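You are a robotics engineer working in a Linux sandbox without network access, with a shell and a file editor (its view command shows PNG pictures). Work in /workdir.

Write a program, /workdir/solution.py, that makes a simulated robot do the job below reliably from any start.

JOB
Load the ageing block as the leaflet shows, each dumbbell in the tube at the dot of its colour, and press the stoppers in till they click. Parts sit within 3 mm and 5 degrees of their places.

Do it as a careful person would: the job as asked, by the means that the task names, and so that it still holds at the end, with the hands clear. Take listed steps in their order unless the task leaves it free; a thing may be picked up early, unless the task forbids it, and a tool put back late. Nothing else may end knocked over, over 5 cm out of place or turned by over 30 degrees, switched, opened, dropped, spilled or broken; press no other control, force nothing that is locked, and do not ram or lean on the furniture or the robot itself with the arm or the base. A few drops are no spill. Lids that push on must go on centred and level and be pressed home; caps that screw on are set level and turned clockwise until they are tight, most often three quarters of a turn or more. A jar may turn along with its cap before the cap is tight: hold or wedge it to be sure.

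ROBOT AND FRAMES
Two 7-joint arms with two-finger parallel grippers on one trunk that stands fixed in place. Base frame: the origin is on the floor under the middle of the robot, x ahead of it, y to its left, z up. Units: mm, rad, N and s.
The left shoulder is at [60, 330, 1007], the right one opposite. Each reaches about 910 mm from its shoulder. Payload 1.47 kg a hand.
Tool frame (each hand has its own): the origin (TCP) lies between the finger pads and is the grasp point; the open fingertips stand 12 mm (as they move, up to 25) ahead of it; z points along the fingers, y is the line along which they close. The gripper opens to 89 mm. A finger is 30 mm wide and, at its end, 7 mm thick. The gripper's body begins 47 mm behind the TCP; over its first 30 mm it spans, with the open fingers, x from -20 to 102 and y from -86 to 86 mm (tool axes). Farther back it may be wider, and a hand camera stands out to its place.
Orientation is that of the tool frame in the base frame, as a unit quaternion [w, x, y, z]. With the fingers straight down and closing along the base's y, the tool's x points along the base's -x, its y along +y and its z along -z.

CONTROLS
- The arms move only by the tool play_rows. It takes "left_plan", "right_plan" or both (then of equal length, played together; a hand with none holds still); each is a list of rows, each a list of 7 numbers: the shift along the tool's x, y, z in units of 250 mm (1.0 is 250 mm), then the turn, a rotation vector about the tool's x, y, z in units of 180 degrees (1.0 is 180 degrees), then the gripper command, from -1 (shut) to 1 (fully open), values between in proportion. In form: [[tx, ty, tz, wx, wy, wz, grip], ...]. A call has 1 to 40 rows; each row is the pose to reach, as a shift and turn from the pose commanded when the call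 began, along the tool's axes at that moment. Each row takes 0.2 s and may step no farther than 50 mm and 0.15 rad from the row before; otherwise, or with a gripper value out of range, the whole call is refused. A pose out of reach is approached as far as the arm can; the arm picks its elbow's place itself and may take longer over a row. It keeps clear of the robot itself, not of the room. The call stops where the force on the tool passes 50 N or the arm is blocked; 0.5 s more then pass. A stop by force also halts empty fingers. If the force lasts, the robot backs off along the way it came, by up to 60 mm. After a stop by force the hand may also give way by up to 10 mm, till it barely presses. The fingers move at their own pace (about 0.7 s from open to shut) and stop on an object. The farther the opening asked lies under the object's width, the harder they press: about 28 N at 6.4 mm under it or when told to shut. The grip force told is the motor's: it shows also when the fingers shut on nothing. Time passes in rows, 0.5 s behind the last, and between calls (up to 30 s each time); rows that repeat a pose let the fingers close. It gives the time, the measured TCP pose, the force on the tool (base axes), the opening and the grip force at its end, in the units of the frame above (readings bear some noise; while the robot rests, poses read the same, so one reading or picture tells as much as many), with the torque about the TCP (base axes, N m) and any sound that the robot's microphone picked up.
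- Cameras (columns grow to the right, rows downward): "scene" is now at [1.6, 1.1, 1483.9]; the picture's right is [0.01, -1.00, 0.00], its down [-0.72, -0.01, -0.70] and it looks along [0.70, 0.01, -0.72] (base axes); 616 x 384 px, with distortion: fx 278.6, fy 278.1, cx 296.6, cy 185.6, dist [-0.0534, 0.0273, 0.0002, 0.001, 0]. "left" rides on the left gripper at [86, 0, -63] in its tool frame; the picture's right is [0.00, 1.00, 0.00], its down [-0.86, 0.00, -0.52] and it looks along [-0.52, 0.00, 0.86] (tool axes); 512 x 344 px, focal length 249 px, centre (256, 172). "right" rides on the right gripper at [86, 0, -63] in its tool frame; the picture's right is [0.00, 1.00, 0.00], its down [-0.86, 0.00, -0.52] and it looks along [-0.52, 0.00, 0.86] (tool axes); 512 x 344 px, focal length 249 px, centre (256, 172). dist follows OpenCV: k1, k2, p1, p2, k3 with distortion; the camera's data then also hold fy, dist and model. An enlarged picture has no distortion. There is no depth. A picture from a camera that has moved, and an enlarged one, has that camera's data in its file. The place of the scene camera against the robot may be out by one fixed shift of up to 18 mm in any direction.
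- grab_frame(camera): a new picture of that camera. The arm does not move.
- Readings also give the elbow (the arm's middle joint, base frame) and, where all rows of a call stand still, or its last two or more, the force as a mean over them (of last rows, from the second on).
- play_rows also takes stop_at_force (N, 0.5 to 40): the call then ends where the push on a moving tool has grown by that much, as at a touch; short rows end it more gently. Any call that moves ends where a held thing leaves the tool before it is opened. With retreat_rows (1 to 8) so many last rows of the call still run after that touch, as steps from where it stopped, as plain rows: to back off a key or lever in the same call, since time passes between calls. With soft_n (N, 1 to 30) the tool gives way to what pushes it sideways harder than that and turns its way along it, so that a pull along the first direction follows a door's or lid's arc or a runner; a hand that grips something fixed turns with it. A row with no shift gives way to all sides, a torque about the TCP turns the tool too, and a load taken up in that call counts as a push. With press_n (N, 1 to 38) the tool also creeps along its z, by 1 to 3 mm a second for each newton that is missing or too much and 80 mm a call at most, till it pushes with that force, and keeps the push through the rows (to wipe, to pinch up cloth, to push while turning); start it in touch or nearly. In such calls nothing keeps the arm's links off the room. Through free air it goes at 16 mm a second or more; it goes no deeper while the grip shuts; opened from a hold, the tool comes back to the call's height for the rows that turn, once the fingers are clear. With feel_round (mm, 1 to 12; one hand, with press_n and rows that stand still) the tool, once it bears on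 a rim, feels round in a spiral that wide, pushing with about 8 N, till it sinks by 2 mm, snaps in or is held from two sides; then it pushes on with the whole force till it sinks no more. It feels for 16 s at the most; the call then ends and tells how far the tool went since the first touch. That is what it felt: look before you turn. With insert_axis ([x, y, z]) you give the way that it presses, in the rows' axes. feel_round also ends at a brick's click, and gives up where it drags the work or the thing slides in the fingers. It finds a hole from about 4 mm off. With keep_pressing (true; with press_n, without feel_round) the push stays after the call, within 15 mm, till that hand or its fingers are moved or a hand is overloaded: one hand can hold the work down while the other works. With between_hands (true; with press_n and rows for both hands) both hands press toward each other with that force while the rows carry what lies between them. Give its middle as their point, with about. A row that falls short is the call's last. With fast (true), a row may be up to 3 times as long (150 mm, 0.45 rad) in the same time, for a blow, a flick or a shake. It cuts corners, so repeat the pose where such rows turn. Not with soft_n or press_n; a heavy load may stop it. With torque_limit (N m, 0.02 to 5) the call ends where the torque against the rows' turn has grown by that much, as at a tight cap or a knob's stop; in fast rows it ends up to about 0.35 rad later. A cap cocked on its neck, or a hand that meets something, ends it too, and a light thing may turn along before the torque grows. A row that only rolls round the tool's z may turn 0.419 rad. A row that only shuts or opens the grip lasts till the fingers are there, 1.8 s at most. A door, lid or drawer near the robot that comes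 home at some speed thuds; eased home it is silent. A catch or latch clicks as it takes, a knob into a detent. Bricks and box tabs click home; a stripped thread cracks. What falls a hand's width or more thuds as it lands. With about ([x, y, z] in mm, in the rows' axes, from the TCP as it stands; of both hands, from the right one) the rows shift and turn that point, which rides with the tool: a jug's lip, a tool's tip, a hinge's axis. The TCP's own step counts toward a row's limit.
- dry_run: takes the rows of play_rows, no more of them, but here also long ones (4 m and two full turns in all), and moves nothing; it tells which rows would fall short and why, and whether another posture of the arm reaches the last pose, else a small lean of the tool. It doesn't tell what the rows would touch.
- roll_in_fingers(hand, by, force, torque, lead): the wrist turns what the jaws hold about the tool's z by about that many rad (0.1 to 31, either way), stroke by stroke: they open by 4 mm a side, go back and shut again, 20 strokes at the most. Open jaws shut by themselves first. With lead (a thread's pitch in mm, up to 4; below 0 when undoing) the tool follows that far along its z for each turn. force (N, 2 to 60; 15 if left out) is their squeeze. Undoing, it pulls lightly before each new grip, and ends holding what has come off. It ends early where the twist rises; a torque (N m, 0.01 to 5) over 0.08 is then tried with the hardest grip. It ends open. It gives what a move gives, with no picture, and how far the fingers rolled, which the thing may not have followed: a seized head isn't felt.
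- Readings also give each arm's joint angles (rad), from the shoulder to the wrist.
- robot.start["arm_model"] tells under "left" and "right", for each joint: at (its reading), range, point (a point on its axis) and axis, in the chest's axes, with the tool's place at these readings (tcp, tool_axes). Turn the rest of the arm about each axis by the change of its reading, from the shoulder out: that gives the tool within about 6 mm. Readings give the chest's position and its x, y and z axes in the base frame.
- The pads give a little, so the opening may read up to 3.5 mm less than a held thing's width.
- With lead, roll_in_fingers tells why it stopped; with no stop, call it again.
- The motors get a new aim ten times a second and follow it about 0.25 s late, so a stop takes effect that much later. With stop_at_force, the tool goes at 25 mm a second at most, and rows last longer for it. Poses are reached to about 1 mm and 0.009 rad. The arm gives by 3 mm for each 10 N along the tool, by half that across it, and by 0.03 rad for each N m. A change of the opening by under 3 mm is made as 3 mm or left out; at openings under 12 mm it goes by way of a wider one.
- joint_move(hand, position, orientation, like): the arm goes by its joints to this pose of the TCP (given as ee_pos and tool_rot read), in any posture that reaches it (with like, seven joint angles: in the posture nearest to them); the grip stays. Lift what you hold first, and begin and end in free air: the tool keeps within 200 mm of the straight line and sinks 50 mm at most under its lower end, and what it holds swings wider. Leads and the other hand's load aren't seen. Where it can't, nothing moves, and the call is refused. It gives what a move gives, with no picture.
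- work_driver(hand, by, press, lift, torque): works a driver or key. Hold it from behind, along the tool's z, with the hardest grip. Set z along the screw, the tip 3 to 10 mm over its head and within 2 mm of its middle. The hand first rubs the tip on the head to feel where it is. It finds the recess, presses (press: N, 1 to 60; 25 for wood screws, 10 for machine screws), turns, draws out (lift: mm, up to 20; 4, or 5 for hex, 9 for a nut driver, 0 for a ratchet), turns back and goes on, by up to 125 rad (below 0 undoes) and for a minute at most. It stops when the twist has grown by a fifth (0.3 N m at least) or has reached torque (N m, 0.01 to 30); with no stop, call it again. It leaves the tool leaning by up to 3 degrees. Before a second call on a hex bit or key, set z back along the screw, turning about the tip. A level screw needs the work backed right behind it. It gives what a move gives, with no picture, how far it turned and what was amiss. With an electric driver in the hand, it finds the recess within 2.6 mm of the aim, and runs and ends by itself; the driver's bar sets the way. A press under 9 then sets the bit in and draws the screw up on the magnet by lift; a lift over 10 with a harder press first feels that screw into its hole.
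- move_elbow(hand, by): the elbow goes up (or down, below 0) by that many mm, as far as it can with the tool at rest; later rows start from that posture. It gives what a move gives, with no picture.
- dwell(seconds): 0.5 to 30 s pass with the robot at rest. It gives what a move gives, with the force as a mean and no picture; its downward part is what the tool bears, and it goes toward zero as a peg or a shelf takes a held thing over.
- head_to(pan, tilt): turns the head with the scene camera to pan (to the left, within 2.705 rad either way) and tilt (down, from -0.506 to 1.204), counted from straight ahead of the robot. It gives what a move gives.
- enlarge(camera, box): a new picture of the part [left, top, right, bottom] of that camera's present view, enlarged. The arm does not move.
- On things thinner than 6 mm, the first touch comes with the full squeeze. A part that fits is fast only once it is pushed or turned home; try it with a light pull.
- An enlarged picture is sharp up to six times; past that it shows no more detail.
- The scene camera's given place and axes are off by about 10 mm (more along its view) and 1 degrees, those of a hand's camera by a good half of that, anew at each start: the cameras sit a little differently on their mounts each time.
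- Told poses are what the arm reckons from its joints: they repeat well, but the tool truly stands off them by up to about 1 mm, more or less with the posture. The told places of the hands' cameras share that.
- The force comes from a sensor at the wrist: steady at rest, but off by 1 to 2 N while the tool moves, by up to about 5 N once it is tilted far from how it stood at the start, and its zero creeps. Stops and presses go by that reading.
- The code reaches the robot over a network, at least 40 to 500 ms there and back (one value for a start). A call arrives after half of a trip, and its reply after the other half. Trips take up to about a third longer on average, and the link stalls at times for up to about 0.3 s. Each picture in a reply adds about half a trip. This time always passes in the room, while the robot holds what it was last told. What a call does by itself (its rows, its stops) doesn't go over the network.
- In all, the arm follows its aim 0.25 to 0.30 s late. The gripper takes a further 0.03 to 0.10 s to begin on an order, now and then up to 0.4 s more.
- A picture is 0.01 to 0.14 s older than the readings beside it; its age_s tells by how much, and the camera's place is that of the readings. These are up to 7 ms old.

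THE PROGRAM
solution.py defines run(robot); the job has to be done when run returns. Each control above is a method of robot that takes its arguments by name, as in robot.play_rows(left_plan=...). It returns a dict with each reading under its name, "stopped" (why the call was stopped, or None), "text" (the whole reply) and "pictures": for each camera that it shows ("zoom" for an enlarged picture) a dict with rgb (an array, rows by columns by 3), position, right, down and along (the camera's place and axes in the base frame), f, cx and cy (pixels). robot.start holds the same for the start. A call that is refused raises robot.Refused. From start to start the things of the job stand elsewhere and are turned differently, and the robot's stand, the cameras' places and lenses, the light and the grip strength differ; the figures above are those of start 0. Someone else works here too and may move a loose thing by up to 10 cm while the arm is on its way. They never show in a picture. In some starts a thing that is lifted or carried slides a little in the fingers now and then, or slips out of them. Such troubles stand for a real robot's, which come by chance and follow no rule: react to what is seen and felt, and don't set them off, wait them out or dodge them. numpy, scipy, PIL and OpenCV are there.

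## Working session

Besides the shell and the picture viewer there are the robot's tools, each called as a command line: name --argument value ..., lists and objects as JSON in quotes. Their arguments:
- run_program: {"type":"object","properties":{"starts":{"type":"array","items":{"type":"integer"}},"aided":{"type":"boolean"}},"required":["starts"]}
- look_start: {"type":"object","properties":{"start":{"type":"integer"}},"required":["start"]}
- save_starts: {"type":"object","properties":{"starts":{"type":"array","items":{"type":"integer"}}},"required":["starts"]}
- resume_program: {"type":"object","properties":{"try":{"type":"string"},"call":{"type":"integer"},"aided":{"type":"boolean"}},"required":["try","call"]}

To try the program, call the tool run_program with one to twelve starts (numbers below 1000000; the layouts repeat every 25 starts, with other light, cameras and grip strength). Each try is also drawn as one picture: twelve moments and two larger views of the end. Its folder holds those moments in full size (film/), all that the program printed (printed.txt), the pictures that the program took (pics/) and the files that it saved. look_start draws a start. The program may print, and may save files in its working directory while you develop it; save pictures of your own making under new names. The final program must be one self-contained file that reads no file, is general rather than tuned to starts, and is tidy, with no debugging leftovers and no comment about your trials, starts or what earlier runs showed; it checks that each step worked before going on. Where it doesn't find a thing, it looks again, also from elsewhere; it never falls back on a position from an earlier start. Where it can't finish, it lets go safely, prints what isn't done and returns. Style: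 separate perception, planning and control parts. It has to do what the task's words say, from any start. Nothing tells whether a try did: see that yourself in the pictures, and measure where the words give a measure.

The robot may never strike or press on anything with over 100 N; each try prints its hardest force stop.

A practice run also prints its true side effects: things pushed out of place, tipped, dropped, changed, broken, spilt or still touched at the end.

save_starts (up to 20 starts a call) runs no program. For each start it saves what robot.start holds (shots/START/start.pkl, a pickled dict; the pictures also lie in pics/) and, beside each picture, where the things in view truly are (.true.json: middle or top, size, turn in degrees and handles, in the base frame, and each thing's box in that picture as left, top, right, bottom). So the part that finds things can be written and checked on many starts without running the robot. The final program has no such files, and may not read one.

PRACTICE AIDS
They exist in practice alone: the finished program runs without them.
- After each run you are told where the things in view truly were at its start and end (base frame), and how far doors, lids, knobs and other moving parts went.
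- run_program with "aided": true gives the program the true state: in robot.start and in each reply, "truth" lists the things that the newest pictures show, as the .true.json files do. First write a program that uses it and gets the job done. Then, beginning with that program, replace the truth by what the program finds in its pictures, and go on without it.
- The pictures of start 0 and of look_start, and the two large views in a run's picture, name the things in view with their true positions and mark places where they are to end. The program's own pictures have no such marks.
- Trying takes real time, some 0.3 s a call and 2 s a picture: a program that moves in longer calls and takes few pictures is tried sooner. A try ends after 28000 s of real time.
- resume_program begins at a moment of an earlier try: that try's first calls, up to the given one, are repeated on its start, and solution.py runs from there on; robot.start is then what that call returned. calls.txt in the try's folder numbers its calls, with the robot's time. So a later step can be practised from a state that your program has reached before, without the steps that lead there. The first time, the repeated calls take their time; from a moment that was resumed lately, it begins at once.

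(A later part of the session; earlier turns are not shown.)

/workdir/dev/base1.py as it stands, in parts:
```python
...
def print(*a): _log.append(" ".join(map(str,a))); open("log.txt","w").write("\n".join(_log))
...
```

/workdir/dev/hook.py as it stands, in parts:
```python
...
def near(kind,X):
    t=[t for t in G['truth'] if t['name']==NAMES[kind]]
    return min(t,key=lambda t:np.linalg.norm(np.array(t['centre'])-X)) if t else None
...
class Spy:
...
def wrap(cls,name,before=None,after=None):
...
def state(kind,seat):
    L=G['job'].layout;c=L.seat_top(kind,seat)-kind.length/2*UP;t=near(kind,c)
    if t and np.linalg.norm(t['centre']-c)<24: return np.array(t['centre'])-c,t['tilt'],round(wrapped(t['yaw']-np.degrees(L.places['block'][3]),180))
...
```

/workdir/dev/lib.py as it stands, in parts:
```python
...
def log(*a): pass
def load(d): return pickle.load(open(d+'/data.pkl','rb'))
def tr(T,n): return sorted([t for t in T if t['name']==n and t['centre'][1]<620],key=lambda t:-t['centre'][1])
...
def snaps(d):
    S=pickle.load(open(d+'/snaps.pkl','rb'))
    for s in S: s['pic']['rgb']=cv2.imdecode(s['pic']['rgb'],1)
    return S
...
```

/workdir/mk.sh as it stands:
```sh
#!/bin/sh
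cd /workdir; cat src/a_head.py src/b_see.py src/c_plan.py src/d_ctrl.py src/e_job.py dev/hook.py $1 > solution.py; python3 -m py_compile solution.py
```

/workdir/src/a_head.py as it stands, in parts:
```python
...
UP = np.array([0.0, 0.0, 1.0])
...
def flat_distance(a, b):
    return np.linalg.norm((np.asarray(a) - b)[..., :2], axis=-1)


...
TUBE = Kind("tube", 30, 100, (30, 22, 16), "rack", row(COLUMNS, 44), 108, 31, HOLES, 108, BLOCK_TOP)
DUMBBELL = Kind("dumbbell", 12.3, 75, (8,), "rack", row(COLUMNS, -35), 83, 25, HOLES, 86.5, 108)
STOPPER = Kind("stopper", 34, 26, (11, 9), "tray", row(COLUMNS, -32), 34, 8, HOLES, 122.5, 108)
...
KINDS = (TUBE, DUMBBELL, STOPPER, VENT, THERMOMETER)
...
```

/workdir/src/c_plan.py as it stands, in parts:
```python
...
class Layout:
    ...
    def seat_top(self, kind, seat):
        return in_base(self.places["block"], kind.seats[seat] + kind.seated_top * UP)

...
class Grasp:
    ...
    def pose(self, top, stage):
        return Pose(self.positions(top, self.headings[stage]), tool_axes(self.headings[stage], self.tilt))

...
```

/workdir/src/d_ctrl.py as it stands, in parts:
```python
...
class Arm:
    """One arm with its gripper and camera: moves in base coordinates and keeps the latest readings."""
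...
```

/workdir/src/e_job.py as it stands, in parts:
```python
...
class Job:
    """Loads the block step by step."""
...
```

```bash
cd /workdir && cat src/c_plan.py; cat dev/lib.py dev/sn.py; ls runs | tail -8
```

```text
# ------------------------------------------------------------------ planning

SHOULDERS = {"left": np.array([60.0, 330.0, 1007.0]), "right": np.array([60.0, -330.0, 1007.0])}
ARM_SPAN, WRIST_LENGTH, WRIST_OFFSET = 648.8, 247.0, 76.0
PAD_HALF_WIDTH = 15.0
TILTS = np.radians([12, 22, 31, 40, 48, 55, 62, 68, 74, 80])
HEADINGS = np.radians(np.arange(-130, 131, 5.0))
PLUMB_VIEW = np.radians(31)
SPARE_TO_TAKE, SPARE_TO_LEAVE = 11.0, 4.0
UNFIT = 100.0


def tool_axes(heading, tilt):
    """Fingers lean from straight down towards the heading and close along a level line."""
    along = np.sin(tilt) * level(heading) - np.cos(tilt) * UP
    top = np.cos(tilt) * level(heading) + np.sin(tilt) * UP
    return np.column_stack([top, np.cross(along, top), along])


def finger_length(opening):
    """How far the fingertips stand ahead of the TCP."""
    return 55 * np.sqrt(1 - (opening / 110 - 0.149) ** 2) - 30


def grip_offset(width, depth, tilt):
    """The TCP against an upright part's top, (ahead, up), with the pads' low corner `depth` under that top."""
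    tip = finger_length(width)
    corner_ahead = tip * np.sin(tilt) - PAD_HALF_WIDTH * np.cos(tilt)
    corner_below = tip * np.cos(tilt) + PAD_HALF_WIDTH * np.sin(tilt)
    return -max(corner_ahead, -5.0), corner_below - depth


def hand_outline(opening, tilt):
    """Rows (ahead, up, inner, outer) from the TCP that trace the hand, grown by the room it needs."""
    gap, tip = opening / 2, finger_length(opening)
    boxes = [(-15, 15, tip - 9, tip, gap, gap + 7), (-15, 15, tip - 40, tip - 9, gap, gap + 14),
             (-17, 17, tip - 52, tip - 40, gap - 4, gap + 26), (-17, 17, tip - 64, tip - 52, gap - 8, gap + 40),
             (-17, 17, tip - 90, tip - 64, 0, gap + 53), (-23, 106, -77, -44, 0, 57), (-44, 106, -115, -74, 0, 60),
             (-52, 52, -200, -115, 0, 60), (-75, 75, -300, -200, 0, 75)]
    rows = []
    for x0, x1, z0, z1, inner, outer in boxes:
        share = np.linspace(0, 1, 13)
        x = np.r_[np.full(13, x0), x0 + share * (x1 - x0), np.full(13, x1)]
        z = np.r_[z0 + share * (z1 - z0), np.full(13, z1), z0 + share * (z1 - z0)]
        rows.append(np.column_stack([x * np.cos(tilt) + z * np.sin(tilt), x * np.sin(tilt) - z * np.cos(tilt),
                                     np.full(39, inner), np.full(39, outer)]))
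    return np.vstack(rows)


def reach_margin(side, positions, headings, tilt):
    """How much farther the arm could stretch with the TCP at these places."""
    along = np.sin(tilt) * level(headings) - np.cos(tilt) * UP
    wrist = positions - WRIST_LENGTH * along - SHOULDERS[side]
    axial = (wrist * along).sum(-1)
    radial = np.sqrt(np.maximum((wrist ** 2).sum(-1) - axial ** 2, 0))
    return ARM_SPAN - np.hypot(radial - WRIST_OFFSET, axial)


@dataclass
class Obstacles:
    """Upright columns (x, y, top, radius) on the bench, and the leaflet that leans back behind the block."""
    columns: np.ndarray
    bench: float
    leaflet: np.ndarray

    def clearance(self, positions, headings, tilt, opening):
        ahead, up, inner, outer = hand_outline(opening, tilt).T
        forward, sideways = level(headings), level(headings + np.pi / 2)
        height = positions[:, 2:] + up
        room = height.min(1) - self.bench - 14
        for column in self.columns:
            offset = column[:3] - positions
            along = (offset * forward).sum(1)[:, None] - ahead
            across = abs((offset * sideways).sum(1))[:, None]
            beside = np.hypot(along, np.maximum(np.maximum(inner - across, across - outer), 0)) - column[3]
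            room = np.minimum(room, np.maximum(beside, height - column[2]).min(1))
        x = positions[:, :1] + forward[:, :1] * ahead + abs(sideways[:, :1]) * outer
        y = positions[:, 1:2] + forward[:, 1:2] * ahead
        before = self.leaflet[0] + 0.6 * (height - self.bench) - x
        return np.minimum(room, np.maximum(before, abs(y - self.leaflet[1]) - outer - 270).min(1))


@dataclass
class Layout:
    """Where block, rack and tray stand, which parts are still in stock and which are loaded."""
    places: dict = field(default_factory=dict)
    stock: dict = field(default_factory=lambda: {(kind, slot): point + kind.stock_top * UP
                                                 for kind in KINDS for slot, point in enumerate(kind.slots)})
    loaded: set = field(default_factory=set)

    @property
    def bench(self):
        return self.places["block"][2]

    def stock_top(self, kind, slot):
        return in_base(self.places[kind.board], self.stock[kind, slot])

    def note_stock(self, kind, slot, top):
        place = self.places[kind.board]
        self.stock[kind, slot] = (top - place[:3]) @ turn(place[3] * UP)

    def seat_top(self, kind, seat):
        return in_base(self.places["block"], kind.seats[seat] + kind.seated_top * UP)

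    def obstacles(self, without=()):
        tops = [(self.stock_top(*part), part[0].width) for part in self.stock if part[0].board in self.places]
        tops += [(self.seat_top(*part), part[0].width) for part in self.loaded]
        columns = [[*top, width / 2] for top, width in tops if all(flat_distance(top, spot) > 5 for spot in without)]
        for name, place in self.places.items():
            y, top, radius = {"block": (0, BLOCK_TOP, 42), "rack": (44, 31, 24), "tray": (44, 41, 20)}[name]
            columns += [[*point, radius] for point in in_base(place, row(range(-90, 91, 30), y) + top * UP)]
        return Obstacles(np.array(columns), self.bench, self.leaflet_foot())

    def leaflet_foot(self):
        """The nearest that the leaflet can stand: just behind whatever lies before it."""
        outlines = np.vstack([in_base(place, FIXTURES[name].points) for name, place in self.places.items()])
        middle = self.places["block"][1]
        return np.array([outlines[abs(outlines[:, 1] - middle) < 200, 0].max() + 8, middle])


@dataclass(frozen=True)
class Grasp:
    """A way to hold a part: `headings` are those at its slot and at its goal, `height` is its top's on the way."""
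    side: str
    width: float
    depth: float
    tilt: float
    height: float = 0.0
    headings: tuple = ()
    cost: float = 0.0

    def positions(self, tops, headings):
        ahead, up = grip_offset(self.width, self.depth, self.tilt)
        return tops + ahead * level(headings) + up * UP

    def pose(self, top, stage):
        return Pose(self.positions(top, self.headings[stage]), tool_axes(self.headings[stage], self.tilt))

    def raised(self, top, stage):
        return self.pose(np.r_[top[:2], self.height], stage)


def heading_costs(grasp, top, spare, headings, heights, obstacles):
    """Costs of holding a part at a place, by carrying height and heading: UNFIT and more where the hand can't."""
    positions = grasp.positions(top, headings)
    low = reach_margin(grasp.side, positions, headings, grasp.tilt)
    high = reach_margin(grasp.side, positions + (heights - top[2])[:, None, None] * UP, headings, grasp.tilt)
    reach = np.minimum(low, high + 5)
    room = np.full(len(headings), -9.0)
    room[low > 0] = obstacles.clearance(positions[low > 0], headings[low > 0], grasp.tilt, grasp.width + spare)
    outward = top - SHOULDERS[grasp.side]
    askew = abs(wrapped(headings - np.arctan2(outward[1], outward[0])))
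    cost = np.maximum(45 - reach, 0) ** 2 / 100 + np.maximum(5 - room, 0) ** 2 + askew ** 2
    return cost + UNFIT * ((reach < 5) | (room < 1) | (askew > np.radians(115)))


def way_is_clear(grasp, kind, source, goal, obstacles):
    """Whether the hand and the part, even if it has slid down in the fingers, pass over everything."""
    tops = np.linspace(np.r_[source[:2], grasp.height], np.r_[goal[:2], grasp.height], 40)
    headings = np.linspace(*grasp.headings, 40)
    in_the_way = obstacles.columns[obstacles.columns[:, 2] > grasp.height - kind.length - grasp.depth - 8]
    return (all(flat_distance(tops, column[:3]).min() > column[3] + kind.width / 2 + 12 for column in in_the_way)
            and obstacles.clearance(grasp.positions(tops, headings), headings, grasp.tilt, grasp.width).min() > 10)


def plan_grasps(layout, kind, slot, goal):
    """Ways to take a part from its slot and bring its top to the goal, best first."""
    source = layout.stock_top(kind, slot)
    obstacles = layout.obstacles(without=(source, goal))
    lowest = layout.bench + kind.mouth
    floors = np.linspace(max(obstacles.columns[:, 2].max(), lowest), lowest, 3)
    holds = [(kind.width, HEADINGS, HEADINGS, 0)]
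    if kind is DUMBBELL:
        yaws = np.array([[layout.places[name][3]] for name in (kind.board, "block")]) + [0, np.pi]
        holds = [(kind.width, *wrapped(yaws + np.pi / 2), 0), (DUMBBELL_THICKNESS, *wrapped(yaws), 40)]
    grasps = []
    for side, tilt, (rank, depth), (width, first, second, handicap) in itertools.product(
            SIDES, TILTS, enumerate(kind.grip_depths), holds):
        grasp, heights = Grasp(side, width, depth, tilt), floors + 12 + depth + kind.length
        costs = (heading_costs(grasp, source, SPARE_TO_TAKE, first, heights, obstacles)[:, :, None]
                 + heading_costs(grasp, goal, SPARE_TO_LEAVE, second, heights, obstacles)[:, None]
                 + 0.3 * (first[:, None] - second) ** 2)
        for height, table in zip(heights, costs):
            if table.min() < UNFIT:
                i, j = np.unravel_index(table.argmin(), table.shape)
                cost = table.min() + handicap + 2 * rank + 8 * (tilt - PLUMB_VIEW) ** 2 + (heights[0] - height) / 20
                grasps.append(replace(grasp, height=height, headings=(first[i], second[j]), cost=cost))
    return [grasp for grasp in sorted(set(grasps), key=lambda grasp: grasp.cost)[:20]
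            if way_is_clear(grasp, kind, source, goal, obstacles)]


def plan_order(layout):
    """The leaflet's order; the thermometer comes earlier only where the loaded tubes would shut the hand out."""
    others = KINDS[:-1]
    for count in range(len(others), -1, -1):
        loaded = set(itertools.product(others[:count], range(len(HOLES))))
        then = replace(layout, loaded=loaded, stock={part: top for part, top in layout.stock.items() if part not in loaded})
        if plan_grasps(then, THERMOMETER, 0, layout.seat_top(THERMOMETER, 0)):
            return others[:count] + (THERMOMETER,) + others[count:]
    return KINDS


def plan_view(side, target, distance, obstacles, swing=0.0, plumb=False):
    """A pose that aims the hand's camera at the target from above, or holds it plumb over the target; its cost."""
    outward = target - SHOULDERS[side]
    wished = np.arctan2(outward[1], outward[0]) + swing
    best = (None, np.inf)
    for tilt in TILTS[TILTS < np.radians(60 if plumb else 75)]:
        axes = np.array([tool_axes(heading, tilt) for heading in HEADINGS])
        positions = target - axes @ MOUNT.position + distance * (UP if plumb else -axes @ MOUNT.axes[:, 2])
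        cost = (wrapped(HEADINGS - wished) ** 2 + 3 * (tilt - PLUMB_VIEW) ** 2
                + np.maximum(35 - reach_margin(side, positions, HEADINGS, tilt), 0) / 10
                + np.maximum(15 - obstacles.clearance(positions, HEADINGS, tilt, FULL_OPENING), 0))
        if cost.min() < best[1]:
            best = Pose(positions[cost.argmin()], axes[cost.argmin()]), cost.min()
    return best


def plan_calibration(side, target, obstacles):
    """Views of the target that differ in heading, roll, tilt and place."""
    first, left, right = (plan_view(side, target, 240, obstacles, swing)[0] for swing in (0, -0.8, 0.8))
    forward, sideways = level(first.heading), first.axes[:, 1]
    return [first, first.shifted(60 * sideways), first.turned(0.4 * forward, target), left,
            first.turned(0.2 * sideways, target), right, first.turned(-0.4 * forward, target),
            first.shifted(-60 * sideways), first.shifted(40 * UP - 50 * forward)]


def swing_between(first, second):
    """A pose halfway between two that turns through the robot's front, never round its back."""
    middle = (first.heading + second.heading) / 2
    ends = [pose.turned((middle - pose.heading) * UP, pose.position) for pose in (first, second)]
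    return ends[0].towards(ends[1], 0.5)


def backed_off(pose, height):
    """The pose drawn back along the fingers till it is at least that high."""
    return pose.shifted(pose.axes[:, 2] * max(height - pose.position[2], 0) / pose.axes[2, 2])
import pickle,glob,sys,time
for f in ('a_head','b_see','c_plan'): exec(open(f'/workdir/src/{f}.py').read())
np.set_printoptions(precision=2,suppress=True,linewidth=220)
def log(*a): pass
def load(d): return pickle.load(open(d+'/data.pkl','rb'))
def tr(T,n): return sorted([t for t in T if t['name']==n and t['centre'][1]<620],key=lambda t:-t['centre'][1])
def draw(view,shape,sc=2,col=(0,255,0),im=None):
    if im is None: im=cv2.resize(view.rgb[...,::-1].astype('u1'),None,fx=sc,fy=sc,interpolation=cv2.INTER_CUBIC)
    for p in view.project(shape.points): cv2.circle(im,tuple(int(round(v)) for v in (p+.5)*sc-.5),1 if sc>1 else 0,col,-1)
    return im
def sheet(ims,cols,name='pics/s.png'):
    ims=list(ims)
    while len(ims)%cols: ims.append(ims[0]*0)
    cv2.imwrite('/workdir/'+name,np.vstack([np.hstack(ims[i:i+cols]) for i in range(0,len(ims),cols)]))
def snaps(d):
    S=pickle.load(open(d+'/snaps.pkl','rb'))
    for s in S: s['pic']['rgb']=cv2.imdecode(s['pic']['rgb'],1)
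    return S
def view(s): return View(s['pic'],s['corr'])
def img(s,sc=1):
    im=cv2.resize(np.ascontiguousarray(s['pic']['rgb'][...,::-1]),None,fx=sc,fy=sc,interpolation=cv2.INTER_AREA if sc<1 else cv2.INTER_CUBIC)
    cv2.putText(im,'%.0f %s'%(s['clock'],s['tag'][-32:]),(4,16),0,.5,(0,255,255),1);return im
exec(open('dev/lib.py').read())
S=snaps(sys.argv[1]);sel=[s for s in S if eval(sys.argv[4],{'t':s['clock'],'g':s['tag']})]
sheet([img(s,float(sys.argv[3])) for s in sel[:24]],int(sys.argv[2]))
017_start28
017_start29
017_start32
017_start33
018_start30
018_start34
019_start30
019_start34
```

run_program --starts '[34,30]' --aided true

```text
start 34: the program ran to its end; ended at 1404 s after 887 calls; force stops 0; side effects: none; picture: runs/020_start34/film.png
truly, at the start (base frame, mm): ageing block middle [644.0, 140.0, 855.0], turned -90.0 degrees; ageing tube middle [652.0, 520.0, 888.0], turned -71.0 degrees; small dumbbell middle [612.0, 392.0, 875.0], turned -71.0 degrees; vent pipe middle [695.0, -49.0, 873.0], turned -102.0 degrees; ageing tube middle [669.0, 469.0, 888.0], turned -71.0 degrees; small dumbbell middle [577.0, 494.0, 875.0], turned -71.0 degrees; vent pipe middle [686.0, -92.0, 873.0], turned -102.0 degrees; ageing tube middle [687.0, 418.0, 888.0], turned -71.0 degrees; small dumbbell middle [630.0, 341.0, 875.0], turned -71.0 degrees; vent pipe middle [677.0, -135.0, 873.0], turned -102.0 degrees; ageing tube middle [704.0, 367.0, 888.0], turned -71.0 degrees; vent pipe middle [668.0, -178.0, 873.0], turned -102.0 degrees; dial thermometer middle [659.0, -222.0, 875.0], turned -102.0 degrees; stopper middle [619.0, -42.0, 851.0], turned -102.0 degrees; stopper middle [608.0, -95.0, 851.0], turned -102.0 degrees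; stopper middle [597.0, -148.0, 851.0], turned -102.0 degrees
truly, at the end (base frame, mm): ageing block middle [644.0, 140.0, 855.0], turned -90.0 degrees; ageing tube middle [651.0, 138.0, 888.0], turned -90.0 degrees; small dumbbell middle [656.0, 237.0, 879.0], turned -92.0 degrees; vent pipe middle [653.0, 238.0, 956.0], turned -91.0 degrees; ageing tube middle [653.0, 188.0, 888.0], turned -93.0 degrees; vent pipe middle [652.0, 188.0, 956.0], turned -88.0 degrees; ageing tube middle [652.0, 239.0, 888.0], turned -46.0 degrees; vent pipe middle [651.0, 138.0, 956.0], turned -89.0 degrees; ageing tube middle [652.0, 88.0, 888.0], turned -71.0 degrees; vent pipe middle [652.0, 88.0, 956.0], turned -122.0 degrees; dial thermometer middle [652.0, 37.0, 875.0], turned -63.0 degrees; stopper middle [652.0, 88.0, 939.0], turned -68.0 degrees; stopper middle [651.0, 138.0, 939.0], turned -97.0 degrees; stopper middle [653.0, 188.0, 939.0], turned -96.0 degrees; stopper middle [652.0, 239.0, 939.0], turned -72.0 degrees; parts board middle [636.0, 429.0, 845.0], turned -71.0 degrees
The block is loaded.
L7 U0 U0 U2 L6 U0 SB(stopper 3 it isn't where it was) t=1404

start 30: the program ran to its end; ended at 1158 s after 827 calls; force stops 0; side effects: none; picture: runs/020_start30/film.png
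truly, at the start (base frame, mm): ageing block middle [677.0, 44.0, 855.0], turned -85.0 degrees; ageing tube middle [647.0, 435.0, 888.0], turned -85.0 degrees; small dumbbell middle [578.0, 321.0, 875.0], turned -85.0 degrees; ageing tube middle [651.0, 382.0, 888.0], turned -85.0 degrees; small dumbbell middle [568.0, 428.0, 875.0], turned -85.0 degrees; ageing tube middle [656.0, 328.0, 888.0], turned -85.0 degrees; small dumbbell middle [583.0, 267.0, 875.0], turned -85.0 degrees; ageing tube middle [661.0, 274.0, 888.0], turned -85.0 degrees; small dumbbell middle [573.0, 374.0, 875.0], turned -85.0 degrees; vent pipe middle [734.0, -266.0, 873.0], turned -65.0 degrees; dial thermometer middle [753.0, -307.0, 875.0], turned -65.0 degrees; stopper middle [636.0, -236.0, 851.0], turned -65.0 degrees; stopper middle [659.0, -285.0, 851.0], turned -65.0 degrees; stopper middle [682.0, -334.0, 851.0], turned -65.0 degrees
truly, at the end (base frame, mm): ageing block middle [677.0, 44.0, 855.0], turned -85.0 degrees; ageing tube middle [686.0, 42.0, 888.0], turned -135.0 degrees; vent pipe middle [676.0, 143.0, 956.0], turned -44.0 degrees; ageing tube middle [690.0, -7.0, 888.0], turned -110.0 degrees; vent pipe middle [681.0, 93.0, 956.0], turned -49.0 degrees; ageing tube middle [681.0, 93.0, 888.0], turned -145.0 degrees; ageing tube middle [676.0, 142.0, 888.0], turned -125.0 degrees; small dumbbell middle [689.0, -6.0, 879.0], turned -84.0 degrees; dial thermometer middle [694.0, -57.0, 875.0], turned -15.0 degrees; stopper middle [676.0, 142.0, 939.0], turned -45.0 degrees; stopper middle [681.0, 93.0, 939.0], turned -59.0 degrees; stopper middle [690.0, -7.0, 939.0], turned -24.0 degrees; stopper middle [686.0, 42.0, 939.0], turned 10.0 degrees; parts board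 middle [610.0, 351.0, 845.0], turned -85.0 degrees; parts board middle [676.0, -243.0, 850.0], turned -65.0 degrees
truly, parts that move: third island drawer slides from 0 (shut) to 360 (open) mm: 0 at the start, 0 to 0 on the way, 0 at the end
The block is loaded.
L6 U0 U0 U0 U0 t=1158
```

```bash
cd /workdir && grep -v "track\|locate\|  see\| insert " runs/020_start34/log.txt | cut -c1-190 | head -150
```

```text
  10.8 block [643.   137.   830.     4.71] 1.1003583669662476
  56.0 cal left 9 [-0.2   2.22 -1.93] [ 5.8  -2.1   3.68] [643.02 139.39 829.62   4.71] 0.07
 102.7 cal right 9 [-2.78 -0.07  2.77] [ 1.43 -0.59 -1.24] [642.77 137.84 830.64   4.71] 0.09
 133.9 colours [2, 0, 3, 1] [249. 197. 214.] [131. 194. 245.] [246. 223. 102.] [111. 177. 140.] [152. 214. 255.] [122. 189. 152.] [255. 216. 234.] [255. 246. 128.]
 140.5 tube 3 left t22 h-20>-20 c0 w30 z1080
 194.3   placed tube 3 (array([ 1.  ,  0.42, -0.13]), 0, 19)
 199.6 tube 0 left t31 h20>0 c1 w30 z1080
 253.5   placed tube 2 (array([ 0.99,  0.75, -0.13]), 0, -2)
 258.6 tube 1 left t31 h20>0 c1 w30 z1080
 310.5   placed tube 1 (array([ 0.29,  0.58, -0.13]), 0, -3)
 315.3 tube 2 left t22 h15>40 c1 w30 z1080
 365.6   placed tube 0 (array([ 0.15,  1.32, -0.13]), 0, 44)
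 374.9 dumbbell 1 left t31 h19>-0 c0 w12.3 z1033
 424.1   dumbbell [-0.11  0.16 -0.05] [6.93 0.04 0.  ] 76.5
 424.1   looked 3 (array([9.2 , 0.05, 0.  ]), array([ 1., -0., -0.])) TRUE (array([ 6.28,  0.83, -0.13]), 7, 1)
 429.5   dumbbell [-0.11  0.16 -0.05] [ 6.87 -0.06  0.  ] 77.625
 429.5   looked 3 (array([ 9.2 , -0.08,  0.  ]), array([ 1., -0., -0.])) TRUE (array([ 6.08,  0.63, -0.13]), 7, 1)
 436.1 vent pipe 0 left t31 h-30>-25 c0 w7 z1047
 488.3   touch [0.08 0.14 0.49] [0.13 0.08 2.48]
 488.3      touch [656.0, 88.0, 879.0] 7 -89.0
 492.5   drawn [-9.2  0.   0. ] [-9.12 -0.66  0.99] [-0.24  0.37  2.97]
 492.5      drawn [652.0, 88.0, 879.0] 0 -89.0
 494.9      lifted [652.0, 88.0, 879.0] 0 -89.0
 525.1   dumbbell [-0.11  0.15 -0.04] [ 0.26  0.05 -0.  ] 39.0
 525.1   looked 3 (array([ 0.26,  0.05, -0.  ]), array([0., 0., 0.])) TRUE (array([ 1.03,  0.76, -0.13]), 0, 1)
 525.1   placed dumbbell 3 (array([ 1.03,  0.76, -0.13]), 0, 1)
 531.8 dumbbell 3 left t31 h19>-0 c0 w12.3 z1033
 584.9   dumbbell [ 0.31  0.13 -0.44] [ 0.18 -1.53 -0.  ] 37.75
 584.9   looked 2 (array([ 0.18, -1.53, -0.  ]), array([0., 0., 0.])) TRUE (array([ 0.96, -0.5 , -0.13]), 0, 0)
 590.3   dumbbell [ 0.31  0.13 -0.44] [ 0.2  -1.53 -0.  ] 38.375
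 590.3   looked 2 (array([ 0.2 , -1.53, -0.  ]), array([0., 0., 0.])) TRUE (array([ 0.95, -0.32, -0.13]), 0, 0)
 590.3   placed dumbbell 2 (array([ 0.95, -0.32, -0.13]), 0, 0)
 596.4 dumbbell 0 left t31 h19>-0 c0 w12.3 z1033
 644.9   dumbbell [-0.21  0.01  0.21] [ 2.17 -0.88  0.  ] 53.0
 644.9   looked 1 (array([ 2.17, -0.88,  0.  ]), array([0., 0., 0.])) TRUE (array([2.54, 0.53, 0.87]), 2, 0)
 650.3   dumbbell [-0.21  0.01  0.21] [ 2.15 -0.7   0.  ] 53.25
 650.3   looked 1 (array([ 2.15, -0.7 ,  0.  ]), array([0., 0., 0.])) TRUE (array([2.54, 0.58, 0.87]), 2, 0)
 650.3   placed dumbbell 1 (array([2.54, 0.58, 0.87]), 2, 0)
 656.3 dumbbell 2 left t31 h19>-0 c0 w12.3 z1033
 708.5   dumbbell [ 0.21 -0.13 -0.08] [ 5.33 -1.31  0.  ] 91.625
 708.5   looked 0 (array([ 8.33, -1.3 ,  0.  ]), array([ 1., -0., -0.])) TRUE (array([ 4.42, -0.79, -0.13]), 6, -1)
 713.9   dumbbell [ 0.21 -0.13 -0.08] [ 5.27 -1.44  0.  ] 92.0625
 713.9   looked 0 (array([ 8.28, -1.52,  0.  ]), array([ 1., -0., -0.])) TRUE (array([ 4.46, -0.89, -0.13]), 6, -1)
 719.8 vent pipe 0 left t31 h-25>-15 c0 w7 z1047
 771.3   touch [0.43 0.13 0.19] [0.2  0.23 3.5 ]
 771.3      touch [656.0, 237.0, 879.0] 7 -91.0
 775.6   drawn [-8.28  0.    0.  ] [-7.77 -0.07  0.69] [0.13 0.   4.21]
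 775.6      drawn [652.0, 237.0, 879.0] 1 -91.0
 778.0      lifted [652.0, 237.0, 879.0] 0 -91.0
 809.8   dumbbell [ 0.2  -0.13 -0.07] [-0.75 -1.26 -0.  ] 37.9375
 809.8   looked 0 (array([-0.75, -1.26, -0.  ]), array([0., 0., 0.])) TRUE (array([ 0.34, -0.61, -0.13]), 0, -1)
 809.8   placed dumbbell 0 (array([ 0.34, -0.61, -0.13]), 0, -1)
 815.5 stopper 3 left t31 h-45>-15 c0 w34 z987
 873.0   press True [-1.02  0.51 19.94]
 877.8   placed stopper 0 None
 883.4 stopper 2 left t31 h-45>-40 c0 w34 z1002
 938.1   press True [-0.78 -0.62 19.9 ]
 944.5   placed stopper 1 (array([ 1.35,  0.48, -0.63]), 0, -6)
 951.4 stopper 1 left t31 h-45>-40 c0 w34 z1002
1006.3   press True [-0.72 -0.05 23.68]
1012.7   placed stopper 2 (array([-0.26,  0.57, -0.63]), 0, -7)
1019.6 stopper 0 left t31 h-35>-40 c0 w34 z1002
1032.8 !! SETBACK stopper 3 it isn't where it was
1069.2 stopper 0 right t62 h-10>25 c3 w34 z1002
1124.5   press True [-0.73 -0.5  21.8 ]
1130.9   placed stopper 3 (array([ 1.29,  1.45, -0.63]), 0, 22)
1137.1 vent pipe 0 left t31 h-25>-15 c0 w7 z1047
1179.9   placed vent pipe 0 (array([ 1.09,  0.37, -1.13]), 0, -1)
1184.9 vent pipe 1 left t40 h-30>-15 c0 w7 z1084
1234.8   placed vent pipe 1 (array([ 0.2 ,  0.57, -1.13]), 0, 2)
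1239.6 vent pipe 2 left t40 h-35>-20 c0 w7 z1084
1283.8   placed vent pipe 2 (array([-0.02,  0.64, -1.13]), 0, 1)
1288.8 vent pipe 3 right t31 h55>40 c1 w7 z1084
1332.6   placed vent pipe 3 (array([ 1.4 ,  1.51, -1.13]), 0, -32)
1340.3 thermometer 0 right t40 h20>60 c1 w36 z1085
1398.1   placed thermometer 0 (array([ 1.81,  1.61, -0.63]), 2, 27)
```

View /workdir/runs/020_start34/film.png

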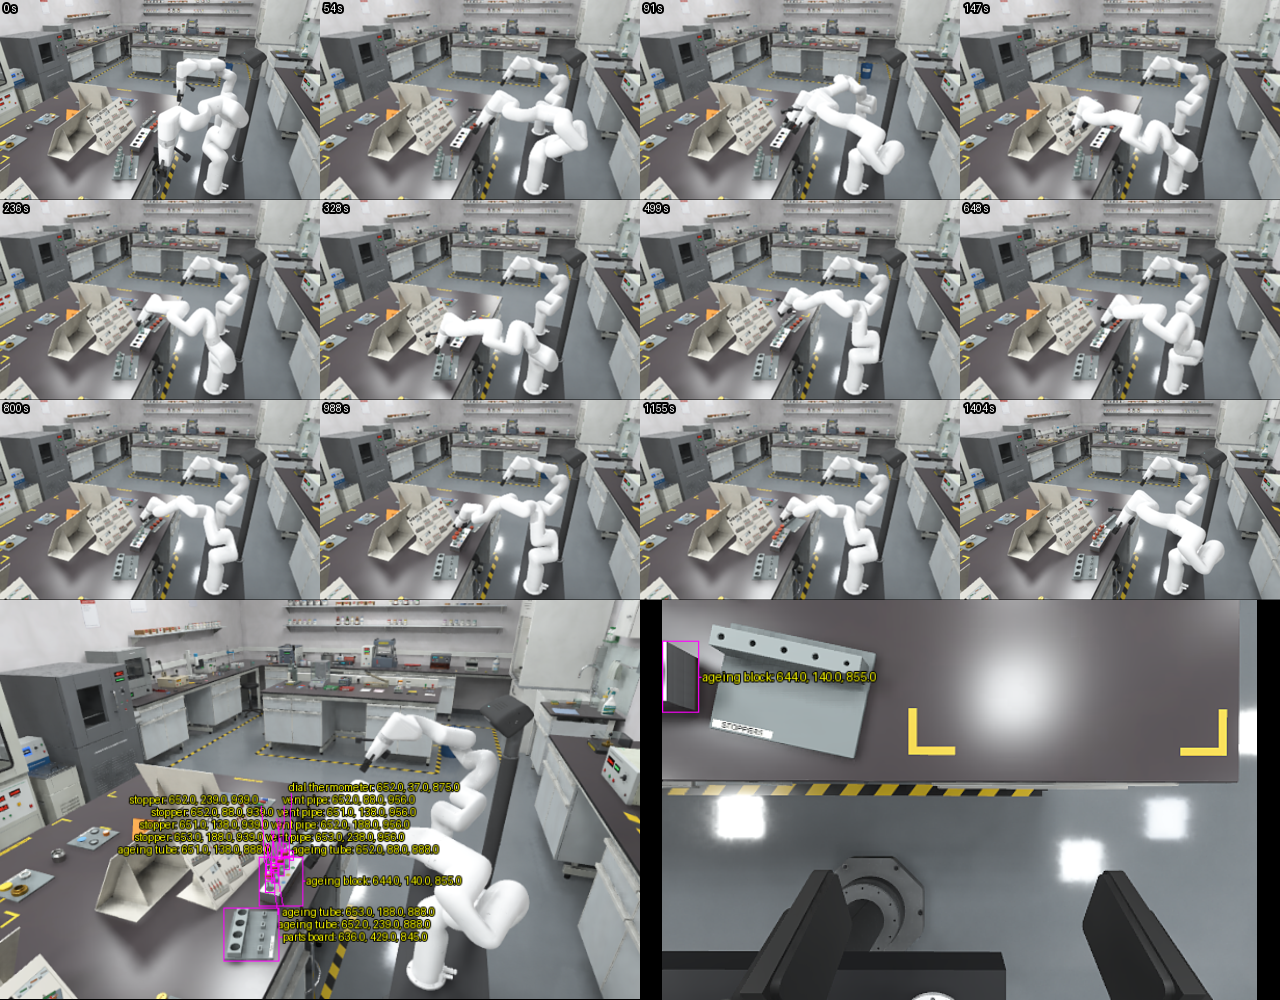

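```bash
cd /workdir && cat > dev/tl.py <<'E'
exec(open('dev/lib.py').read())
S=snaps(sys.argv[1]);t0=float(sys.argv[2]);last=None
for s in S:
    if s['clock']<t0: continue
    T=s['truth'];tubes=tr(T,'ageing tube')
    o=[]
    for d in tr(T,'small dumbbell'):
        if d['centre'][2]>877: o.append((d['centre'][:2],d['tilt'],d['yaw']))
    print('%.0f'%s['clock'],s['tag'][-24:],s['side'],o,'|',[(t['centre'][:2],t['tilt']) for t in tubes if t['centre'][1]>200 and t['centre'][1]<260])
E
python3 dev/tl.py runs/020_start34 800 | cut -c1-230; ls runs/020_start34 runs/020_start34/film
```

```text
810 up/look_into_tube/follow left [([652.0, 237.0], 0, -91.0), ([653.0, 188.0], 0, -90.0), ([652.0, 137.0], 0, -90.0), ([652.0, 88.0], 0, -89.0)] | [([652.0, 239.0], 0)]
810 /stand_up/look_into_tube left [([652.0, 237.0], 0, -91.0), ([653.0, 188.0], 0, -90.0), ([652.0, 137.0], 0, -90.0), ([652.0, 88.0], 0, -89.0)] | [([652.0, 239.0], 0)]
823 /load:stop/pick/follow left [([652.0, 237.0], 0, -91.0), ([653.0, 188.0], 0, -90.0), ([652.0, 88.0], 0, -89.0)] | [([652.0, 239.0], 0)]
827 /load:stop/pick/locate left [([652.0, 88.0], 0, -89.0)] | [([652.0, 239.0], 0)]
849 /load:stop/follow left [([653.0, 188.0], 0, -90.0), ([652.0, 137.0], 0, -90.0), ([652.0, 88.0], 0, -89.0)] | [([652.0, 239.0], 0)]
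878 /load:stop/locate left [([653.0, 188.0], 0, -90.0), ([652.0, 137.0], 0, -90.0), ([652.0, 88.0], 0, -89.0)] | [([652.0, 239.0], 0)]
890 /load:stop/pick/follow left [([653.0, 188.0], 0, -90.0), ([652.0, 88.0], 0, -89.0)] | [([652.0, 239.0], 0)]
894 /load:stop/pick/locate left [([652.0, 88.0], 0, -89.0)] | [([652.0, 239.0], 0)]
914 /load:stop/follow left [([652.0, 137.0], 0, -90.0), ([652.0, 88.0], 0, -89.0)] | [([652.0, 239.0], 0)]
943 /load:stop/locate left [([656.0, 237.0], 7, -92.0), ([652.0, 137.0], 0, -90.0), ([652.0, 88.0], 0, -89.0)] | [([652.0, 239.0], 0)]
957 /load:stop/pick/follow left [([656.0, 237.0], 7, -92.0), ([652.0, 137.0], 0, -90.0)] | [([652.0, 239.0], 0)]
960 /load:stop/pick/locate left [] | [([652.0, 239.0], 0)]
980 /load:stop/follow left [([652.0, 88.0], 0, -89.0)] | [([652.0, 239.0], 0)]
1011 /load:stop/locate left [([653.0, 188.0], 0, -90.0), ([652.0, 88.0], 0, -89.0)] | [([652.0, 239.0], 0)]
1025 /load:stop/pick/follow left [([653.0, 188.0], 0, -90.0), ([652.0, 88.0], 0, -89.0)] | [([652.0, 239.0], 0)]
1030 /load:stop/pick/locate left [] | [([652.0, 239.0], 0)]
1038 /load:stop/find left [([651.0, 136.0], 0, -90.0), ([652.0, 88.0], 0, -89.0)] | [([652.0, 239.0], 0)]
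1043 /load:stop/follow left [([652.0, 88.0], 0, -89.0)] | [([652.0, 239.0], 0)]
1043 /load:stop/locate left [([651.0, 136.0], 0, -90.0), ([652.0, 88.0], 0, -89.0)] | [([652.0, 239.0], 0)]
1056 load:stop/find_part/find right [([651.0, 136.0], 0, -90.0), ([652.0, 88.0], 0, -89.0)] | [([652.0, 239.0], 0)]
1062 ad:stop/find_part/locate right [([651.0, 136.0], 0, -90.0), ([652.0, 88.0], 0, -89.0)] | [([652.0, 239.0], 0)]
1062 /load:stop/find_part right [([651.0, 136.0], 0, -90.0), ([652.0, 88.0], 0, -89.0)] | [([652.0, 239.0], 0)]
1062 ad:stop/find_part/locate right [([651.0, 136.0], 0, -90.0), ([652.0, 88.0], 0, -89.0)] | [([652.0, 239.0], 0)]
1073 /load:stop/pick/follow right [([651.0, 136.0], 0, -90.0), ([652.0, 88.0], 0, -89.0)] | [([652.0, 239.0], 0)]
1077 /load:stop/pick/locate right [([651.0, 136.0], 0, -90.0), ([652.0, 88.0], 0, -89.0)] | [([652.0, 239.0], 0)]
1097 /load:stop/follow right [([653.0, 188.0], 0, -90.0), ([652.0, 88.0], 0, -89.0)] | [([652.0, 239.0], 0)]
1129 /load:stop/locate right [([653.0, 188.0], 0, -90.0), ([652.0, 89.0], 0, -90.0)] | [([652.0, 239.0], 0)]
1143 /load:vent/pick/follow left [([653.0, 188.0], 0, -90.0), ([652.0, 89.0], 0, -90.0)] | [([652.0, 239.0], 0)]
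1147 /load:vent/pick/locate left [([653.0, 188.0], 0, -90.0), ([652.0, 89.0], 0, -90.0)] | [([652.0, 239.0], 0)]
1166 /load:vent/follow left [([653.0, 188.0], 0, -90.0), ([651.0, 136.0], 0, -90.0)] | [([652.0, 239.0], 0)]
1178 /load:vent/locate left [([653.0, 188.0], 0, -90.0), ([651.0, 136.0], 0, -90.0)] | [([652.0, 239.0], 0)]
1191 /load:vent/pick/follow left [([653.0, 188.0], 0, -90.0), ([652.0, 89.0], 0, -90.0)] | [([652.0, 239.0], 0)]
1196 /load:vent/pick/locate left [([653.0, 188.0], 0, -90.0), ([652.0, 89.0], 0, -90.0)] | [([652.0, 239.0], 0)]
1220 /load:vent/follow left [([653.0, 188.0], 0, -90.0)] | [([652.0, 239.0], 0)]
1233 /load:vent/locate left [([653.0, 188.0], 0, -90.0)] | [([652.0, 239.0], 0)]
1245 /load:vent/pick/follow left [([653.0, 188.0], 0, -90.0)] | [([652.0, 239.0], 0)]
1249 /load:vent/pick/locate left [([653.0, 188.0], 0, -90.0)] | [([652.0, 239.0], 0)]
1269 /load:vent/follow left [([656.0, 237.0], 7, -92.0), ([653.0, 188.0], 0, -90.0)] | [([652.0, 239.0], 0)]
1282 /load:vent/locate left [([656.0, 237.0], 7, -92.0), ([653.0, 188.0], 0, -90.0), ([652.0, 89.0], 0, -90.0)] | [([652.0, 239.0], 0)]
1292 /load:vent/pick/follow right [([656.0, 237.0], 7, -92.0), ([652.0, 89.0], 0, -90.0)] | [([652.0, 239.0], 0)]
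1297 /load:vent/pick/locate right [([656.0, 237.0], 7, -92.0), ([652.0, 89.0], 0, -90.0)] | [([652.0, 239.0], 0)]
1318 /load:vent/follow right [([656.0, 237.0], 7, -92.0)] | [([652.0, 239.0], 0)]
1330 /load:vent/locate right [([656.0, 237.0], 7, -92.0)] | [([652.0, 239.0], 0)]
1345 /load:ther/pick/follow right [([656.0, 237.0], 7, -92.0), ([652.0, 89.0], 0, -90.0)] | [([652.0, 239.0], 0)]
1350 /load:ther/pick/locate right [([656.0, 237.0], 7, -92.0), ([652.0, 89.0], 0, -90.0)] | [([652.0, 239.0], 0)]
1376 /load:ther/follow right [([656.0, 237.0], 7, -92.0), ([651.0, 136.0], 0, -90.0)] | [([652.0, 239.0], 0)]
1395 /load:ther/locate right [([656.0, 237.0], 7, -92.0), ([651.0, 136.0], 0, -90.0)] | [([652.0, 239.0], 0)]
runs/020_start34:
calls.txt
film
film.png
log.txt
pics
printed.txt
snaps.pkl
solution.py

runs/020_start34/film:
00_0s.png
01_54s.png
02_91s.png
03_147s.png
04_236s.png
05_328s.png
06_499s.png
07_648s.png
08_800s.png
09_988s.png
10_1155s.png
11_1404s.png
```

```bash
cd /workdir && python3 dev/sn.py runs/020_start34 3 1 "abs(t-878)<1 or abs(t-943)<1 or abs(t-1269)<1 or abs(t-1376)<1 or abs(t-1395)<1 or abs(t-849)<1"; grep -n " 81[0-9]\.\| 84[0-9]\." runs/020_start34/calls.txt | cut -c1-120 | head -30; head -3 runs/020_start34/calls.txt | cut -c1-200
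```

```text
504:504 810.1 s grab_frame
505:505 810.7 s enlarge
506:506 812.1 s play_rows
507:507 814.4 s play_rows
508:508 815.5 s joint_move
509:509 818.7 s dry_run
524:524 840.0 s play_rows
525:525 841.4 s play_rows
526:526 843.6 s play_rows
527:527 847.4 s play_rows
528:528 848.8 s play_rows
529:529 849.1 s grab_frame
1 2.9 s joint_move
2 7.2 s joint_move
3 10.8 s play_rows
```

View /workdir/pics/s.png

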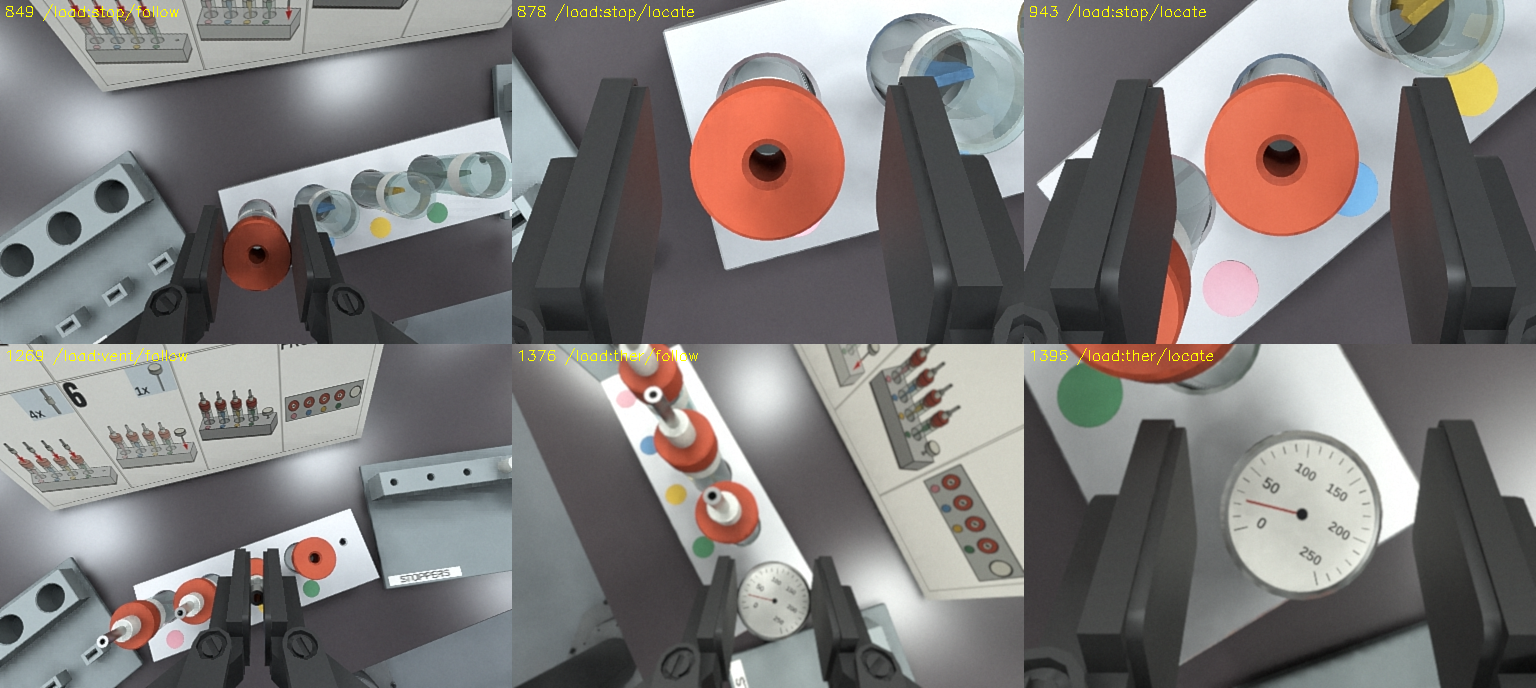

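```bash
cd /workdir && cat > dev/mkstate.py <<'E'
# usage: mkstate.py RUNDIR clock loaded_kinds  -> dev/state.py (embedded state for resume)
exec(open('dev/lib.py').read())
S=[s for s in snaps(sys.argv[1]) if s['clock']<=float(sys.argv[2])]
corr={s['side']:s['corr'].tolist() for s in S}
open('dev/state.py','w').write('STATE=%r\n'%dict(corr=corr,places={k:v.tolist() for k,v in S[-1]['places'].items()},n=int(sys.argv[3]))+'''
def restore(robot):
    job=Job(Spy(robot));L=job.layout
    L.places={k:np.array(v) for k,v in STATE['places'].items()}
    for s,c in STATE['corr'].items(): job.arms[s].correction=np.array(c);job.arms[s].parked=True
    for k in KINDS[:STATE['n']]:
        for i in range(4): L.loaded.add((k,i));del L.stock[k,i]
    return job
''')
E
python3 dev/mkstate.py runs/020_start34 812 2
cat > dev/x1.py <<'E'
WATCH={}
def tell(tag):
    if 'seat' not in WATCH: return
    L=G['job'].layout;s=WATCH['seat'];o=[]
    for k in (DUMBBELL,TUBE,STOPPER):
        c=L.seat_top(k,s)-k.length/2*UP;t=near(k,c)
        o.append((t['centre'],t['tilt']) if t and flat_distance(t['centre'],c)<15 else None)
    log('     ',tag,*o)
_play=Arm.play
def play(s,path,**o):
    r=_play(s,path,**o);tell('%s %s F%s w%.1f'%(G.get('tag','')[-8:],s.pose.position,s.force,s.opening));return r
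Arm.play=play
def watch(h,top,*a):
    L=h.layout;WATCH['seat']=int(np.argmin([flat_distance(L.seat_top(TUBE,k),top) for k in range(4)]))
    r=h.arm.robot._r;c=L.seat_top(DUMBBELL,WATCH['seat'])
    for cam in ('scene','right','left'):
        G['truth']=r.grab_frame(camera=cam)['truth'];t=near(DUMBBELL,c)
        if t and flat_distance(t['centre'],c)<15: log('seen by',cam);break
wrap(Handling,'insert',before=watch);wrap(Handling,'release');wrap(Handling,'press');wrap(Handling,'finish',before=lambda *a:WATCH.clear())
def run(robot):
    job=restore(robot)
    try:
        for seat in range(2): job.load(STOPPER,seat)
    except Exception as e: log(traceback.format_exc());print('EXC',repr(e)[:80])
    pickle.dump(G['snaps'],open('snaps.pkl','wb'));print(*RES,'t=%.0f'%G['clock'])
E
./mk.sh "dev/state.py dev/x1.py"
```

```text
(no output)
```

resume_program --try "020_start34" --call 508 --aided true

```text
start 34: the program ran to its end; ended at 951 s after 93 calls; force stops 0; side effects: none; picture: runs/021_start34/film.png
truly, at the start (base frame, mm): ageing block middle [644.0, 140.0, 855.0], turned -90.0 degrees; ageing tube middle [652.0, 520.0, 888.0], turned -71.0 degrees; small dumbbell middle [612.0, 392.0, 875.0], turned -71.0 degrees; vent pipe middle [695.0, -49.0, 873.0], turned -102.0 degrees; ageing tube middle [669.0, 469.0, 888.0], turned -71.0 degrees; small dumbbell middle [577.0, 494.0, 875.0], turned -71.0 degrees; vent pipe middle [686.0, -92.0, 873.0], turned -102.0 degrees; ageing tube middle [687.0, 418.0, 888.0], turned -71.0 degrees; small dumbbell middle [630.0, 341.0, 875.0], turned -71.0 degrees; vent pipe middle [677.0, -135.0, 873.0], turned -102.0 degrees; ageing tube middle [704.0, 367.0, 888.0], turned -71.0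 degrees; vent pipe middle [668.0, -178.0, 873.0], turned -102.0 degrees; dial thermometer middle [659.0, -222.0, 875.0], turned -102.0 degrees; stopper middle [619.0, -42.0, 851.0], turned -102.0 degrees; stopper middle [608.0, -95.0, 851.0], turned -102.0 degrees; stopper middle [597.0, -148.0, 851.0], turned -102.0 degrees
truly, at the end (base frame, mm): ageing block middle [644.0, 140.0, 855.0], turned -90.0 degrees; ageing tube middle [652.0, 138.0, 888.0], turned -91.0 degrees; small dumbbell middle [656.0, 237.0, 879.0], turned -92.0 degrees; vent pipe middle [695.0, -49.0, 873.0], turned -102.0 degrees; ageing tube middle [652.0, 188.0, 888.0], turned -93.0 degrees; small dumbbell middle [652.0, 188.0, 880.0], turned -90.0 degrees; vent pipe middle [686.0, -92.0, 873.0], turned -102.0 degrees; ageing tube middle [653.0, 239.0, 888.0], turned -46.0 degrees; small dumbbell middle [652.0, 137.0, 879.0], turned -90.0 degrees; vent pipe middle [677.0, -135.0, 873.0], turned -102.0 degrees; ageing tube middle [652.0, 88.0, 888.0], turned -71.0 degrees; small dumbbell middle [652.0, 88.0, 879.0], turned -89.0 degrees; vent pipe middle [668.0, -178.0, 873.0], turned -102.0 degrees; dial thermometer middle [659.0, -223.0, 875.0], turned -102.0 degrees; stopper middle [619.0, -43.0, 851.0], turned -102.0 degrees; stopper middle [608.0, -95.0, 851.0], turned -102.0 degrees
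LEANS0 t=950
```

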